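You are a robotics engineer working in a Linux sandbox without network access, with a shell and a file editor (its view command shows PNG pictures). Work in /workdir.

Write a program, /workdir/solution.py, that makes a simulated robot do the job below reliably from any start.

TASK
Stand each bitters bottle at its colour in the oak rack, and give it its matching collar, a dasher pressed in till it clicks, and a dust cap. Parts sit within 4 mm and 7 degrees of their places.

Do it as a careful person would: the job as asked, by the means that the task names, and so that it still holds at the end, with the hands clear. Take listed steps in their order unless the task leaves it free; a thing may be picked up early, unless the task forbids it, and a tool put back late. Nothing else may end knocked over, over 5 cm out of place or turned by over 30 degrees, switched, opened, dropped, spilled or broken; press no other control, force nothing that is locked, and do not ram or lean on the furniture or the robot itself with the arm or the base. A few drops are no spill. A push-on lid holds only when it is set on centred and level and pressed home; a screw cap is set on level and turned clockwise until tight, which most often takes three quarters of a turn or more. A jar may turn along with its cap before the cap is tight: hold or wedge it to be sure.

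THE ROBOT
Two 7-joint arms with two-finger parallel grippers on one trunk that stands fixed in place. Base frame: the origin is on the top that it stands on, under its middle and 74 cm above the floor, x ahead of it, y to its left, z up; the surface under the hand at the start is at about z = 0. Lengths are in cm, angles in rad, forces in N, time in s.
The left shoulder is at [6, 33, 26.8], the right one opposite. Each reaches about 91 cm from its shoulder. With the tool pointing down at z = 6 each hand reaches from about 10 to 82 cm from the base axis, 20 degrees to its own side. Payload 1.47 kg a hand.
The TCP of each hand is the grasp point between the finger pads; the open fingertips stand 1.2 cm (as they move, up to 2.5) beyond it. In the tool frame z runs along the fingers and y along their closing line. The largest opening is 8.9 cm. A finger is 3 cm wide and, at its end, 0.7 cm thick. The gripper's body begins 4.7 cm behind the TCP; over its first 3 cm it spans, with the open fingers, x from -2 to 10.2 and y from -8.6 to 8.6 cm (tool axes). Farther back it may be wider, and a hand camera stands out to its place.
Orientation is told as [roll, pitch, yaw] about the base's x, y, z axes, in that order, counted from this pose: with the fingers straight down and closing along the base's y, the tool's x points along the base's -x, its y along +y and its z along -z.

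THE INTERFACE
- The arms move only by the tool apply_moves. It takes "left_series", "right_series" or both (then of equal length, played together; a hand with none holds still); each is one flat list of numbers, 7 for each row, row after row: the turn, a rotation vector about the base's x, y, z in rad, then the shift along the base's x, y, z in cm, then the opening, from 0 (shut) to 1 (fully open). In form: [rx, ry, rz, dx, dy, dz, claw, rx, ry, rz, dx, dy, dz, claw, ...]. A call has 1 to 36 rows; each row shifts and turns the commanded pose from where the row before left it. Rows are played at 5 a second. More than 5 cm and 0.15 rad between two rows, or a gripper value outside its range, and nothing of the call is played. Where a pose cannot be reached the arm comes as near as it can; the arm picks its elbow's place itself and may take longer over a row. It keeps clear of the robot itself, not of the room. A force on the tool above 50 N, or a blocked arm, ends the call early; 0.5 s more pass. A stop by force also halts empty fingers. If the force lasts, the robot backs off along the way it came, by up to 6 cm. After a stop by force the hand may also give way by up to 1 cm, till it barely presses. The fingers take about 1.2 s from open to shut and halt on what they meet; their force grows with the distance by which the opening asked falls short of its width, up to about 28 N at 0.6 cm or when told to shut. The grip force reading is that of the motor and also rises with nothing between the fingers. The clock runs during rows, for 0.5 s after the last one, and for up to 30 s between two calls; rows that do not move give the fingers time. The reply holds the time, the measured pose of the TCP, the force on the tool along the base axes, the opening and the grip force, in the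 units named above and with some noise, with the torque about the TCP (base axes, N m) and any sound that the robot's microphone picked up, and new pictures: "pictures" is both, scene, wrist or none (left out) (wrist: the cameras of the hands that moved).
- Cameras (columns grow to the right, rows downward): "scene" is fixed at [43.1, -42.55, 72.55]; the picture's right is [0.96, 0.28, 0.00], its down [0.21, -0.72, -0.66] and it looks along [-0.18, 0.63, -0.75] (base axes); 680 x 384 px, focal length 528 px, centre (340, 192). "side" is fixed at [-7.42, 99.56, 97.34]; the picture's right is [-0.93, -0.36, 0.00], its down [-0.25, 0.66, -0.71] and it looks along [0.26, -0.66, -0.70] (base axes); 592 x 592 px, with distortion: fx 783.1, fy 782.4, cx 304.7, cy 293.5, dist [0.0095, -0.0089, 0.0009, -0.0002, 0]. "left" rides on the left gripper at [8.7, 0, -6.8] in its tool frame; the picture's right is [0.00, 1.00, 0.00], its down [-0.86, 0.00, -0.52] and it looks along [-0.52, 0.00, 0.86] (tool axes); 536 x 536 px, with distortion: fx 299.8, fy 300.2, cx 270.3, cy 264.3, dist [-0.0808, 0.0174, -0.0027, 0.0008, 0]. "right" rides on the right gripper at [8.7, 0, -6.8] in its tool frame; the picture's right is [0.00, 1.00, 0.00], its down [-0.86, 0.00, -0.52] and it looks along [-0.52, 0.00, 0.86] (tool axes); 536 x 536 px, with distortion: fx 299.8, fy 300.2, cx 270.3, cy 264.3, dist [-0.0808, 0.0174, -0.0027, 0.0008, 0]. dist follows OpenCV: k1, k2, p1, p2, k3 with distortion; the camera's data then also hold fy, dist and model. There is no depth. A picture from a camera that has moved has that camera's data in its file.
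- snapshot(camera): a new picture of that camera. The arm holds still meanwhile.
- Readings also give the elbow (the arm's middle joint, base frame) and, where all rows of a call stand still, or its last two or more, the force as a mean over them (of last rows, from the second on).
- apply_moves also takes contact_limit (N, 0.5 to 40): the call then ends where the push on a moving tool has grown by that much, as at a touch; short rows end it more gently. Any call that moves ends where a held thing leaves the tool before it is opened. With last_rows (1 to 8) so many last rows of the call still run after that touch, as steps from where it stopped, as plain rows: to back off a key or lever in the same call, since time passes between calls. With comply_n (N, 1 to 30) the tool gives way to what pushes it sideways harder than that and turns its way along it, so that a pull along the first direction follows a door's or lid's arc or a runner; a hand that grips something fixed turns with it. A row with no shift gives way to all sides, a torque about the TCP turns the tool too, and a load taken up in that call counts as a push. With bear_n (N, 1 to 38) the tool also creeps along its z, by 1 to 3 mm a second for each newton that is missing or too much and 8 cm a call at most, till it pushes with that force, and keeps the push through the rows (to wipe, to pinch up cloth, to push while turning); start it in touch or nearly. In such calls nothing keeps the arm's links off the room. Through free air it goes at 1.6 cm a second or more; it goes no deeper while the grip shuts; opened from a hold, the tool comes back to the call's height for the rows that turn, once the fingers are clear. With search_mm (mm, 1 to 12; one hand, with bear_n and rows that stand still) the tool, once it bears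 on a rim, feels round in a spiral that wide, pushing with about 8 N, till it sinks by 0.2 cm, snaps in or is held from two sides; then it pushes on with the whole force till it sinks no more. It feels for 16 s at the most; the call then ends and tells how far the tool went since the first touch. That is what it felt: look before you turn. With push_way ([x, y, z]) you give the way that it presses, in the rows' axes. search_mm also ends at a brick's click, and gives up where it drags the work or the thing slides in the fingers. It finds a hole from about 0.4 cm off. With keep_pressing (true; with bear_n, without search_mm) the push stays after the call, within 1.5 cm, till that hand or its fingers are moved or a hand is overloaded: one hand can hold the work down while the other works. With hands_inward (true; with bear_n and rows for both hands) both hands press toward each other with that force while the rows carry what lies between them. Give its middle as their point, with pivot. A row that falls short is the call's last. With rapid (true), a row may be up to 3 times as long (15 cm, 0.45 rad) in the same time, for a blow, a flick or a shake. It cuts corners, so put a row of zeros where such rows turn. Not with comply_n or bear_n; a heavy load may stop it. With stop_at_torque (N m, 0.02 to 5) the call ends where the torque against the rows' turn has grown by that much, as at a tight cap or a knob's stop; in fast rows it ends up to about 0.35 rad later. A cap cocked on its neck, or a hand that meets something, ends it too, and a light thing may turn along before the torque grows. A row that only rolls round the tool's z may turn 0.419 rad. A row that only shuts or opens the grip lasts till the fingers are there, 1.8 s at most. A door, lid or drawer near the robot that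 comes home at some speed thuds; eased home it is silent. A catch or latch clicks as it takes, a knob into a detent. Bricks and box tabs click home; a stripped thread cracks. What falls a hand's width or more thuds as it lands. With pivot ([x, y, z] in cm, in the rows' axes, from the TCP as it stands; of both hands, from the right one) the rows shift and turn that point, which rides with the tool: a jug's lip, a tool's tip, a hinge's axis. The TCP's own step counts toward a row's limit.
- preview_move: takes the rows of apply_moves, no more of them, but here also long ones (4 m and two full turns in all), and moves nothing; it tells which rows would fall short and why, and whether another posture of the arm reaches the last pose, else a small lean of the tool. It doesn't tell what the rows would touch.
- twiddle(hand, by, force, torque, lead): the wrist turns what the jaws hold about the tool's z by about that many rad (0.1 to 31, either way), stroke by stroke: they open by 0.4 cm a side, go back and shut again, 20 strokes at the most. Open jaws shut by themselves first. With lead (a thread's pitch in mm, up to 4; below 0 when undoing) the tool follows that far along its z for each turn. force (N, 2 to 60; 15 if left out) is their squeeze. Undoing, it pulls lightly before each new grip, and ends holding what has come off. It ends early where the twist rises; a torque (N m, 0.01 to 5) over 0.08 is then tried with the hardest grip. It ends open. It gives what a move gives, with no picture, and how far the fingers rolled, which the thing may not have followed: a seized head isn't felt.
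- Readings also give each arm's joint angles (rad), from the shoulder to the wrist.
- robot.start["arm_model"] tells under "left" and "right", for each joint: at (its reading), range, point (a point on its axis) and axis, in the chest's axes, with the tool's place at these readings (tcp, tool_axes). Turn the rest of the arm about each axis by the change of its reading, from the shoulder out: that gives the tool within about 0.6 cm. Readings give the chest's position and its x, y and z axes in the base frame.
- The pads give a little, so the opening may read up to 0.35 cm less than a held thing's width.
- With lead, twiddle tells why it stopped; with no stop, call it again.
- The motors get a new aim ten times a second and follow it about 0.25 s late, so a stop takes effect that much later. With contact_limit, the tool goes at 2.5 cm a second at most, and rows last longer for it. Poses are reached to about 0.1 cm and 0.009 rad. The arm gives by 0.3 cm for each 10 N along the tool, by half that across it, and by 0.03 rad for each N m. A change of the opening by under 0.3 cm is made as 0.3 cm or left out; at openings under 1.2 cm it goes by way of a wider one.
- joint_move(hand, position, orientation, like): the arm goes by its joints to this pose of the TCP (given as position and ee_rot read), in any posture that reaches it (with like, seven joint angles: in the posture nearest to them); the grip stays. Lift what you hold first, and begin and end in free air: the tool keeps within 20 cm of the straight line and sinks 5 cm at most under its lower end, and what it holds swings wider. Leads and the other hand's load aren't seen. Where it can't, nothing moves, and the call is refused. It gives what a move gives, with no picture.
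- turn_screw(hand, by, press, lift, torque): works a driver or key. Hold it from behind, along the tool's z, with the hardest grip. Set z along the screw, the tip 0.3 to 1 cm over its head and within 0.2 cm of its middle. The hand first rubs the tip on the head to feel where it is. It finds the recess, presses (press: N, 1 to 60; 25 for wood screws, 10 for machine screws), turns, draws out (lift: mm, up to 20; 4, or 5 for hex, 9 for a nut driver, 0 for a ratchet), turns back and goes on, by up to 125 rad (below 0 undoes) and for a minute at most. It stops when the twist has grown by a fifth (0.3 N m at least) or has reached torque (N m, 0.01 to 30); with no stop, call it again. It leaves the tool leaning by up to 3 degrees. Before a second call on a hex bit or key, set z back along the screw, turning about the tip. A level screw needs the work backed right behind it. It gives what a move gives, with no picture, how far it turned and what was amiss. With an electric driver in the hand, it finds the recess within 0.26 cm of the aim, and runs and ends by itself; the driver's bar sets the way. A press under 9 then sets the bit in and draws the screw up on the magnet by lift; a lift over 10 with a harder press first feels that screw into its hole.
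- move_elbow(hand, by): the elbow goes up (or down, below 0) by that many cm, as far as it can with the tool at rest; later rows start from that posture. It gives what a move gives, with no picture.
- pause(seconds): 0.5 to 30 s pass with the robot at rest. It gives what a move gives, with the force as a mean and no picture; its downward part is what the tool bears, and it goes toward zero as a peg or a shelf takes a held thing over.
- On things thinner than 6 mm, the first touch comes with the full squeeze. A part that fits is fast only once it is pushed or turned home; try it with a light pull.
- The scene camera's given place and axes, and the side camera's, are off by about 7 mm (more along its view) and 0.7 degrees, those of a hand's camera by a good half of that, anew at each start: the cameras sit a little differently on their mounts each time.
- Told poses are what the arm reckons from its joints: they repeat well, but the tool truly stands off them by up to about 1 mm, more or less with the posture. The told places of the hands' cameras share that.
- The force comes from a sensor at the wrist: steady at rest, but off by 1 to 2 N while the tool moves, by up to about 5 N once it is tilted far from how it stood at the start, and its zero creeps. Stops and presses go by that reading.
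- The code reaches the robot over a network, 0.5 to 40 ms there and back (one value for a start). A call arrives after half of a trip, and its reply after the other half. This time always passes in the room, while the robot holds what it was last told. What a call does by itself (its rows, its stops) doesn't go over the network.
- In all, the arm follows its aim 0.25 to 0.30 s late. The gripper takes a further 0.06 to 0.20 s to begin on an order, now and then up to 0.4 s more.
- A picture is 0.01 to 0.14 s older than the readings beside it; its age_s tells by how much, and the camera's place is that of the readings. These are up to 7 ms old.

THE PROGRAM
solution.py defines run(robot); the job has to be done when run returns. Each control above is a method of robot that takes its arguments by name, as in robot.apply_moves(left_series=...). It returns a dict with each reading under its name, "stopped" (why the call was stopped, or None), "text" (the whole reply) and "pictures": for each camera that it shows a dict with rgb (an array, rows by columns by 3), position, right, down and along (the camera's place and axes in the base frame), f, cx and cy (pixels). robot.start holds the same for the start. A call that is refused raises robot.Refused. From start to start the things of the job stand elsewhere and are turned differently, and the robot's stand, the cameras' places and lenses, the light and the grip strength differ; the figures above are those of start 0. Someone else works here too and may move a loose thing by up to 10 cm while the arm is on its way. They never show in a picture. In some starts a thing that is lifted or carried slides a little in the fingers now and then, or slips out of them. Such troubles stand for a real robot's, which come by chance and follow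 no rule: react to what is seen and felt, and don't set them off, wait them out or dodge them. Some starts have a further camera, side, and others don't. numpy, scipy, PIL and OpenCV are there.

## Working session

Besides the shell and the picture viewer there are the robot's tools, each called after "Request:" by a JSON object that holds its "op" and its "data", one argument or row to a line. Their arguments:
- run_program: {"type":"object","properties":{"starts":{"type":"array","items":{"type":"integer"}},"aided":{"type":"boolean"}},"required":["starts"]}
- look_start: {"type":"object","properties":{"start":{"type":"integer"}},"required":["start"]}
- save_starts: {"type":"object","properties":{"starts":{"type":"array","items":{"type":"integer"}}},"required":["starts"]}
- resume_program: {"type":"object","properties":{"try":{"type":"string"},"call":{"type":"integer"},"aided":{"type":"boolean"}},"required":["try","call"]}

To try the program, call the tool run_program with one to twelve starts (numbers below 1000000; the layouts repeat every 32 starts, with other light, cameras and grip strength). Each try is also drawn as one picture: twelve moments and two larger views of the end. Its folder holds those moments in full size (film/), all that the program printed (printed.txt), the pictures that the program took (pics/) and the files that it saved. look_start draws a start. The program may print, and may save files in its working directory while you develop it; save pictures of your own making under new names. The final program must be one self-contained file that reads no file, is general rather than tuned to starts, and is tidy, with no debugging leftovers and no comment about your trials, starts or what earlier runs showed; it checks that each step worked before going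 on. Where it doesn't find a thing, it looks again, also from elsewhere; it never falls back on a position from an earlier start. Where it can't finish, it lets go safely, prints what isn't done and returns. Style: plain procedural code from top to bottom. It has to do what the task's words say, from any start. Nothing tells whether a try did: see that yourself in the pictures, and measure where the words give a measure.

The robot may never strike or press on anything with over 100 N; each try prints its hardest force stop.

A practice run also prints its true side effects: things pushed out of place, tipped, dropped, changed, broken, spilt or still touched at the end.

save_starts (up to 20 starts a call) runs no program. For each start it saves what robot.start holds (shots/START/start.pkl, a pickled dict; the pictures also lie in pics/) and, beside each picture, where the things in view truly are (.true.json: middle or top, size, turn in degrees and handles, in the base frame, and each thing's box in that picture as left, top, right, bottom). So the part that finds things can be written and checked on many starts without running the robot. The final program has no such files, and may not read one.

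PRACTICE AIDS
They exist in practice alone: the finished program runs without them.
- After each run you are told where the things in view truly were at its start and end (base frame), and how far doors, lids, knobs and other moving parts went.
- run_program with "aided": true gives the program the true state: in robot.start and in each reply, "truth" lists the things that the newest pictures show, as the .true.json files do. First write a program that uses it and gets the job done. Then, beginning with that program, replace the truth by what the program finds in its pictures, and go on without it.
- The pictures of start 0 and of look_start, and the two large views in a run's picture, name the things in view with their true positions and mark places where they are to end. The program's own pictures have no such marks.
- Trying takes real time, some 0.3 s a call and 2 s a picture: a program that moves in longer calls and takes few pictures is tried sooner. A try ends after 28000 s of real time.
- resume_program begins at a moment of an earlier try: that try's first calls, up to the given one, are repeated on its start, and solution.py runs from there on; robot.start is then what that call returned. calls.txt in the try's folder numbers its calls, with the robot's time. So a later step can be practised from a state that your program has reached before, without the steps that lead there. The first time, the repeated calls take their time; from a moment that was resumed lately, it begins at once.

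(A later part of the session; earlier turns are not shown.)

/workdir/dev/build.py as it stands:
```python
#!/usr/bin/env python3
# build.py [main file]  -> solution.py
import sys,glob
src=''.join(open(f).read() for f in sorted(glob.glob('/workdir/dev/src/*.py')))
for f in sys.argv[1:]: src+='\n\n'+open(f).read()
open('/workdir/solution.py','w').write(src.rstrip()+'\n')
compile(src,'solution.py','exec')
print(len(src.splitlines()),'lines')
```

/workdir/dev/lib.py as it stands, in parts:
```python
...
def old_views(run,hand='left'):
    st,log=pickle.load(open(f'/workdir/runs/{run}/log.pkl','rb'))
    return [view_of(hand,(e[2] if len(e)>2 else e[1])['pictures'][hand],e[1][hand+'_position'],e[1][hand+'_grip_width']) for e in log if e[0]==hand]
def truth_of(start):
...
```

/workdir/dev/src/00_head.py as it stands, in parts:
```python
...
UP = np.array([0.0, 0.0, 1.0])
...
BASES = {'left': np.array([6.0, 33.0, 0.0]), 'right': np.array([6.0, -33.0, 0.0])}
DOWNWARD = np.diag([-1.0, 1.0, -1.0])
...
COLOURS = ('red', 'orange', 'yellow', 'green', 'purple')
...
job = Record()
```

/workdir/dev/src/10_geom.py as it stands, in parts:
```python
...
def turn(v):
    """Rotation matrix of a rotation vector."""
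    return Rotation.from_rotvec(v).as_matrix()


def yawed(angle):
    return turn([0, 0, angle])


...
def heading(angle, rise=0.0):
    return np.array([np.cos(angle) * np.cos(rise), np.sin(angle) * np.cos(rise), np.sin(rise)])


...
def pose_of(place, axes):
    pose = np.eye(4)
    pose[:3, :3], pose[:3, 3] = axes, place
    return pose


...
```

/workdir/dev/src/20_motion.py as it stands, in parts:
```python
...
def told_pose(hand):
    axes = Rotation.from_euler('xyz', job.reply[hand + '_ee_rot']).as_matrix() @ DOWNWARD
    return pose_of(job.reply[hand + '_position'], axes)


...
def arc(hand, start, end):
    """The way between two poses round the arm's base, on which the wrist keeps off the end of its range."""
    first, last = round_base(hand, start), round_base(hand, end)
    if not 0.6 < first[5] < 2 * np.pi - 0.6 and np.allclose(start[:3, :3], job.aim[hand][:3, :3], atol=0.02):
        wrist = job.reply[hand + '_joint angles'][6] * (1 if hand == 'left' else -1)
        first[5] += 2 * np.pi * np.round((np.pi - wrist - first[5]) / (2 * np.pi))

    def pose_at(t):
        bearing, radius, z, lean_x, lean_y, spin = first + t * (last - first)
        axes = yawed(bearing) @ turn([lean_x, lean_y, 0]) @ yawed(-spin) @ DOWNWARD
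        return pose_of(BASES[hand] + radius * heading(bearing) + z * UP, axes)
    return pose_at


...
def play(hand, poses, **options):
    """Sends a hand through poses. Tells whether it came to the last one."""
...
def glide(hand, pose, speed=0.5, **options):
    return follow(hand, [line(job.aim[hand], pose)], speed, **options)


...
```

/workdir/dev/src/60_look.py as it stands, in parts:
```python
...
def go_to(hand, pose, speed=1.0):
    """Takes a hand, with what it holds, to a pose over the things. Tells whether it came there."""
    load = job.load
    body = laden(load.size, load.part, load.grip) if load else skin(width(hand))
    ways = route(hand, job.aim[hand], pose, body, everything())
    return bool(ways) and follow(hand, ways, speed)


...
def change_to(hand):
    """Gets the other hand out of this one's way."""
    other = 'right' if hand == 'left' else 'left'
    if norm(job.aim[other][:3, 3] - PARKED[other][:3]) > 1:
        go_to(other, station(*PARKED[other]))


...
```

View /workdir/dev/a.png

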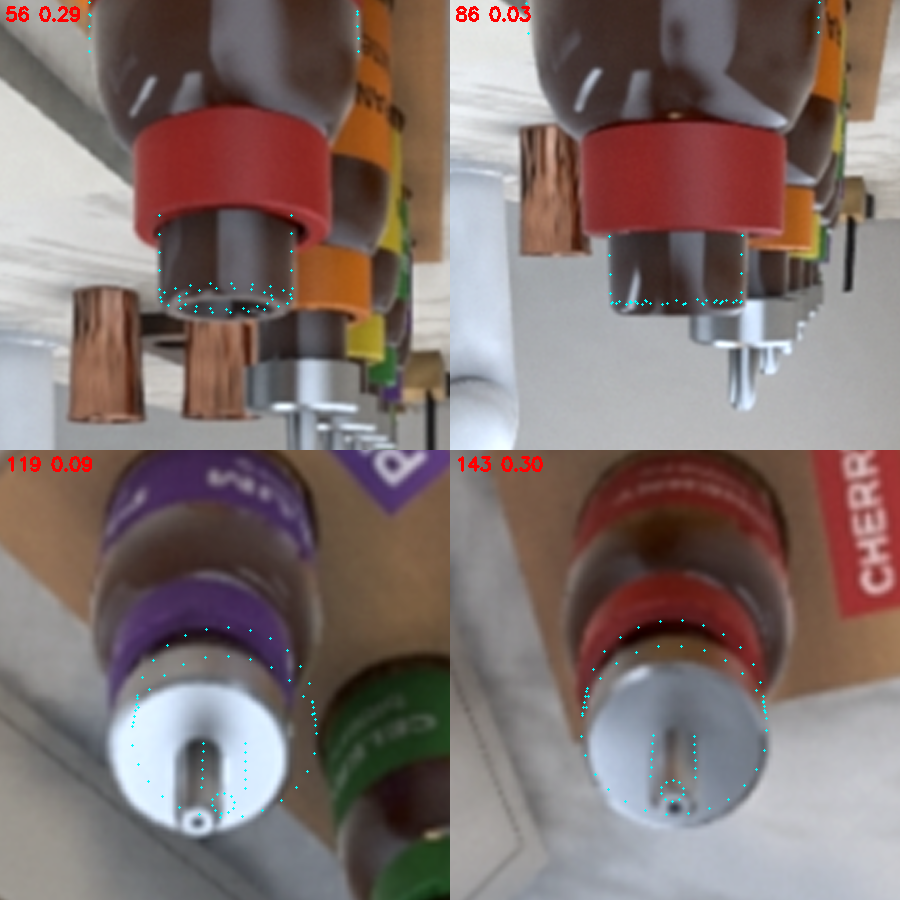

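```bash
cd /workdir; cat > dev/x_jm.py <<'E'
def trace(*a,**k): pass
def run(robot):
    job.robot, job.reply, job.load, job.clicked = robot, robot.start, None, False
    job.aim, job.claw = {hand: told_pose(hand) for hand in BASES}, {hand: 1.0 for hand in BASES}
    job.blocks, job.loose, job.stacks, job.sheet = {}, [], {colour: [] for colour in COLOURS}, 52.0
    h='left'
    def say(t): print(t,round(job.reply['t'],1),np.round(job.reply[h+'_position'],1),np.round(job.reply[h+'_joint angles'],2),job.reply[h+'_elbow'],[l[:300] for l in job.reply['text'].split('\n') if not l.startswith(('left_','right_','t:','chest'))])
    change_to(h)
    b=-0.6
    def P(r,z,lx,ly,spin=np.pi): return pose_of(BASES[h]+r*heading(b)+z*UP, yawed(b)@turn([lx,ly,0])@yawed(-spin)@DOWNWARD)
    for sgn,r in ((1,28),(-1,33),(1,22)):
        go_to(h,P(30,20,0,0)); say('a')
        for lx,ly in ((0.6,0),(0.6,-0.9),(-0.6,-0.9),(-0.6,0),(0,0)):
            glide(h,P(32,20,sgn*lx,ly),1)
        say('looped')
        N=P(r,30,0,0)
        go_to(h,N); say('neutral')
        try:
            job.reply=robot.joint_move(hand=h,position=N[:3,3].tolist(),orientation=Rotation.from_matrix(N[:3,:3]@DOWNWARD).as_euler('xyz').tolist(),like=[-b,-0.6,0,2.4,0,1.3,0]); say('jm')
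            job.aim[h]=N
        except robot.Refused as e: print('refused',e)
        play(h,[job.aim[h]]); say('after')
E
python3 dev/build.py dev/x_jm.py
```

```text
1292 lines
```

Request:
{"op": "run_program", "data": {
  "starts": [1],
  "aided": true
}}

```text
start 1: the program ran to its end; ended at 63 s after 28 calls; force stops 0; side effects: none; picture: runs/012_start1/film.png
truly, at the start (base frame, cm): oak bitters rack middle [44.5, 17.9, 1.7], turned -91.0 degrees; red bitters bottle middle [22.3, 2.4, 5.2], turned -119.0 degrees; red collar middle [34.5, 25.5, 2.5], turned -90.0 degrees; black dust cap middle [16.7, 43.4, 1.1], turned -177.0 degrees; orange bitters bottle middle [32.4, 0.1, 5.2], turned -109.0 degrees; orange collar middle [33.2, 48.1, 0.7], turned 17.0 degrees; black dust cap middle [24.7, 35.2, 2.9], turned 104.0 degrees; yellow bitters bottle middle [27.1, 10.4, 5.2], turned -43.0 degrees; yellow collar middle [35.6, 20.1, 2.5], turned -36.0 degrees; black dust cap middle [19.5, 29.2, 1.1], turned -67.0 degrees; green bitters bottle middle [12.7, 14.2, 5.2], turned -4.0 degrees; green collar middle [33.8, 30.1, 2.5], turned 19.0 degrees; black dust cap middle [18.9, 22.6, 1.1], turned 68.0 degrees; purple bitters bottle middle [34.0, 6.4, 5.2], turned -89.0 degrees; purple collar middle [36.2, 37.1, 2.5], turned -72.0 degrees; black dust cap middle [14.6, 19.8, 1.1], turned 45.0 degrees
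truly, at the end (base frame, cm): oak bitters rack middle [44.5, 17.9, 1.7], turned -91.0 degrees; red bitters bottle middle [22.3, 2.4, 5.2], turned -119.0 degrees; red collar middle [34.5, 25.5, 2.5], turned -90.0 degrees; black dust cap middle [16.7, 43.4, 1.1], turned -177.0 degrees; orange bitters bottle middle [32.4, 0.1, 5.2], turned -109.0 degrees; orange collar middle [33.2, 48.1, 0.7], turned 17.0 degrees; black dust cap middle [24.7, 35.2, 2.9], turned 104.0 degrees; yellow bitters bottle middle [27.1, 10.4, 5.2], turned -43.0 degrees; yellow collar middle [35.6, 20.1, 2.5], turned -36.0 degrees; black dust cap middle [19.5, 29.2, 1.1], turned -67.0 degrees; green bitters bottle middle [12.7, 14.2, 5.2], turned -4.0 degrees; green collar middle [33.8, 30.1, 2.5], turned 19.0 degrees; black dust cap middle [18.9, 22.6, 1.1], turned 68.0 degrees; purple bitters bottle middle [34.0, 6.4, 5.2], turned -89.0 degrees; purple collar middle [36.2, 37.1, 2.5], turned -72.0 degrees; black dust cap middle [14.6, 19.8, 1.1], turned 45.0 degrees
a 11.0 [30.8 16.  20. ] [ 0.18 -0.61  0.38  2.63  0.24  1.1  -0.21] [-6.9, 33.41, 53.61] ["left joints allow a turn about the tool's z of: [4.189, -4.014]"]
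looped 22.6 [32.5 14.8 20. ] [ 1.4  -0.33 -0.25  2.58 -0.88  1.37  0.53] [6.47, 37.89, 56.2] ["left joints allow a turn about the tool's z of: [3.665, -2.618]"]
neutral 24.4 [29.2 17.1 30.1] [ 1.46 -0.59 -0.16  2.5  -0.8   1.71  0.39] [5.51, 45.0, 53.97] ["left joints allow a turn about the tool's z of: [4.014, -4.189]"]
jm 26.1 [29.1 17.2 30. ] [ 0.58 -0.69  0.01  2.43  0.01  1.41 -0.01] [-6.31, 41.0, 52.71] []
after 26.9 [29.1 17.2 30. ] [ 0.58 -0.69  0.01  2.43  0.01  1.41 -0.01] [-6.21, 41.01, 52.69] ["left joints allow a turn about the tool's z of: [4.712, -3.84]"]
a 28.6 [30.7 16.1 20. ] [ 0.58 -0.57  0.02  2.64  0.01  1.07 -0.01] [-3.6, 39.09, 54.29] ["left joints allow a turn about the tool's z of: [4.189, -4.014]"]
looped 41.0 [32.6 14.9 20. ] [ 1.55 -1.51 -1.34  2.62 -0.64  1.14  0.75] [10.39, 62.3, 29.82] ["left joints allow a turn about the tool's z of: [4.014, -3.316]"]
neutral 42.8 [33.3 14.3 30. ] [ 1.66 -1.46 -1.08  2.45 -0.45  1.25  0.86] [13.19, 61.31, 32.5] ["left joints allow a turn about the tool's z of: [4.189, -3.142]"]
jm 44.7 [33.3 14.3 30. ] [ 0.64 -0.51 -0.03  2.31 -0.02  1.34  0.02] [-1.6, 38.91, 55.02] []
after 45.5 [33.2 14.4 30. ] [ 0.65 -0.51 -0.04  2.31 -0.02  1.34  0.02] [-1.59, 39.0, 54.9] ["left joints allow a turn about the tool's z of: [4.363, -3.84]"]
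a 47.2 [30.7 16.1 20. ] [ 0.63 -0.57 -0.03  2.64 -0.02  1.07  0.02] [-3.09, 39.89, 54.31] ["left joints allow a turn about the tool's z of: [4.189, -4.014]"]
looped 58.4 [32.6 14.8 20. ] [ 1.39 -0.33 -0.24  2.58 -0.88  1.37  0.53] [6.4, 37.89, 56.2] ["left joints allow a turn about the tool's z of: [3.665, -2.618]"]
neutral 60.4 [24.3 20.4 30. ] [ 1.49 -0.76 -0.05  2.6  -0.7   1.82  0.42] [4.9, 49.32, 51.71] ["left joints allow a turn about the tool's z of: [4.363, -4.189]"]
jm 62.1 [24.2 20.6 30. ] [ 0.6  -0.92  0.    2.54  0.    1.52  0.  ] [-10.71, 44.4, 48.7] []
after 62.9 [24.1 20.6 30. ] [ 0.6  -0.92  0.    2.54 -0.    1.52  0.  ] [-10.59, 44.38, 48.69] ["left joints allow a turn about the tool's z of: [4.887, -4.014]"]
```

```bash
cd /workdir; cat > dev/x_jm.py <<'E'
def trace(*a,**k): pass
def run(robot):
    job.robot, job.reply, job.load, job.clicked = robot, robot.start, None, False
    job.aim, job.claw = {hand: told_pose(hand) for hand in BASES}, {hand: 1.0 for hand in BASES}
    job.blocks, job.loose, job.stacks, job.sheet = {}, [], {colour: [] for colour in COLOURS}, 52.0
    h='left'
    def say(t): print(t,round(job.reply['t'],1),np.round(job.reply[h+'_position'],1),np.round(job.reply[h+'_joint angles'],2),job.reply[h+'_elbow'],[l[:200] for l in job.reply['text'].split('\n') if not l.startswith(('left','right_','t:','chest'))])
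    change_to(h)
    b=-0.6
    def P(r,z,lx,ly,spin=np.pi): return pose_of(BASES[h]+r*heading(b)+z*UP, yawed(b)@turn([lx,ly,0])@yawed(-spin)@DOWNWARD)
    def jm(N,like,t):
        try:
            job.reply=robot.joint_move(hand=h,position=N[:3,3].tolist(),orientation=Rotation.from_matrix(N[:3,:3]@DOWNWARD).as_euler('xyz').tolist(),like=like); say(t)
            job.aim[h]=told_pose(h)
        except robot.Refused as e: print(t,'refused',e)
    N=P(30,30,0,0)
    go_to(h,N)
    # lean out past the singular point, then round it
    for sgn in (1,-1):
        jm(P(38,25,0,-1.3,np.pi-sgn*2.4),[-b,-0.6,0,2.6,0,-0.4,sgn*2.4],'out')
        jm(P(38,25,0,-1.0,np.pi-sgn*2.4),[-b,-0.6,0,2.6,-sgn*2.9,-0.4,0],'flip')
        go_to(h,P(30,30,0,0,np.pi-sgn*2)); say('rows')
        jm(N,[-b,-0.6,0,2.4,0,1.3,0],'back')
        jm(P(38,30,0,-1.0),[-b,-0.6,0,2.6,0,0.2,0],'via')
        jm(N,[-b,-0.6,0,2.4,0,1.3,0],'back')
    jm(P(30,30,0,0,1.0),[-b,-0.6,0,2.4,-2.9,-1.3,0],'flip at once')
    jm(N,[-b,-0.6,0,2.4,0,1.3,0],'back')
E
python3 dev/build.py dev/x_jm.py
```

```text
1297 lines
```

Request:
{"op": "run_program", "data": {
  "starts": [1],
  "aided": true
}}

```text
start 1: the program ran to its end; ended at 57 s after 16 calls; force stops 0; side effects: none; picture: runs/013_start1/film.png
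truly, at the start (base frame, cm): oak bitters rack middle [44.5, 17.9, 1.7], turned -91.0 degrees; red bitters bottle middle [22.3, 2.4, 5.2], turned -119.0 degrees; red collar middle [34.5, 25.5, 2.5], turned -90.0 degrees; black dust cap middle [16.7, 43.4, 1.1], turned -177.0 degrees; orange bitters bottle middle [32.4, 0.1, 5.2], turned -109.0 degrees; orange collar middle [33.2, 48.1, 0.7], turned 17.0 degrees; black dust cap middle [24.7, 35.2, 2.9], turned 104.0 degrees; yellow bitters bottle middle [27.1, 10.4, 5.2], turned -43.0 degrees; yellow collar middle [35.6, 20.1, 2.5], turned -36.0 degrees; black dust cap middle [19.5, 29.2, 1.1], turned -67.0 degrees; green bitters bottle middle [12.7, 14.2, 5.2], turned -4.0 degrees; green collar middle [33.8, 30.1, 2.5], turned 19.0 degrees; black dust cap middle [18.9, 22.6, 1.1], turned 68.0 degrees; purple bitters bottle middle [34.0, 6.4, 5.2], turned -89.0 degrees; purple collar middle [36.2, 37.1, 2.5], turned -72.0 degrees; black dust cap middle [14.6, 19.8, 1.1], turned 45.0 degrees
truly, at the end (base frame, cm): oak bitters rack middle [44.5, 17.9, 1.7], turned -91.0 degrees; red bitters bottle middle [22.3, 2.4, 5.2], turned -119.0 degrees; red collar middle [34.5, 25.5, 2.5], turned -90.0 degrees; black dust cap middle [16.7, 43.4, 1.1], turned -177.0 degrees; orange bitters bottle middle [32.4, 0.1, 5.2], turned -109.0 degrees; orange collar middle [33.2, 48.1, 0.7], turned 17.0 degrees; black dust cap middle [24.7, 35.2, 2.9], turned 104.0 degrees; yellow bitters bottle middle [27.1, 10.4, 5.2], turned -43.0 degrees; yellow collar middle [35.6, 20.1, 2.5], turned -36.0 degrees; black dust cap middle [19.5, 29.2, 1.1], turned -67.0 degrees; green bitters bottle middle [12.7, 14.2, 5.2], turned -4.0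 degrees; green collar middle [33.8, 30.1, 2.5], turned 19.0 degrees; black dust cap middle [18.9, 22.6, 1.1], turned 68.0 degrees; purple bitters bottle middle [34.0, 6.4, 5.2], turned -89.0 degrees; purple collar middle [36.2, 37.1, 2.5], turned -72.0 degrees; black dust cap middle [14.6, 19.8, 1.1], turned 45.0 degrees
out 14.7 [37.4 11.6 24.9] [ 1.92 -0.6  -1.11  3.16  0.41 -1.22  1.78] [15.42, 45.11, 52.3] []
flip 19.9 [37.4 11.5 25. ] [ 0.62 -0.61 -0.06  2.67 -3.01 -0.09 -0.92] [-4.11, 40.6, 53.8] []
rows 22.6 [30.8 16.1 30. ] [-0.16 -0.12  0.68  1.94 -3.06 -1.3  -1.24] [7.0, 29.8, 56.39] []
back 26.9 [30.7 16.1 30. ] [ 0.58 -0.62  0.02  2.39  0.01  1.37 -0.01] [-4.81, 39.92, 53.7] []
via 29.2 [37.4 11.6 30. ] [ 0.62 -0.9  -0.15  3.04 -0.42  0.01  0.28] [-9.61, 45.11, 49.01] []
back 31.5 [30.8 16.1 30. ] [ 0.59 -0.62  0.    2.38  0.    1.38 -0.01] [-4.59, 40.01, 53.72] []
out refused it found no way there; nothing moved
flip 35.6 [37.3 11.6 25. ] [ 0.58 -0.62  0.07  2.67  3.   -0.09  0.94] [-4.8, 39.7, 53.7] []
rows 38.4 [30.8 16.  30. ] [ 1.38 -0.12 -0.7   1.94  3.06 -1.3   1.24] [9.39, 33.31, 56.39] []
back 42.8 [30.8 16.1 30. ] [ 0.6  -0.62  0.    2.38  0.    1.38 -0.01] [-4.5, 40.09, 53.69] []
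via 45.0 [37.3 11.6 30. ] [ 0.62 -0.91 -0.14  3.04 -0.39  0.01  0.26] [-9.72, 45.19, 49.01] []
back 47.3 [30.8 16.1 30. ] [ 0.59 -0.62  0.01  2.39  0.    1.38 -0.01] [-4.61, 40.11, 53.7] []
flip at once 52.8 [30.7 16.  30. ] [-0.19 -0.13  0.71  1.94 -3.05 -1.3  -1.11] [6.91, 29.69, 56.4] []
back 57.1 [30.8 16.1 30. ] [ 0.58 -0.62  0.01  2.39  0.01  1.37 -0.01] [-4.7, 40.01, 53.7] []
```

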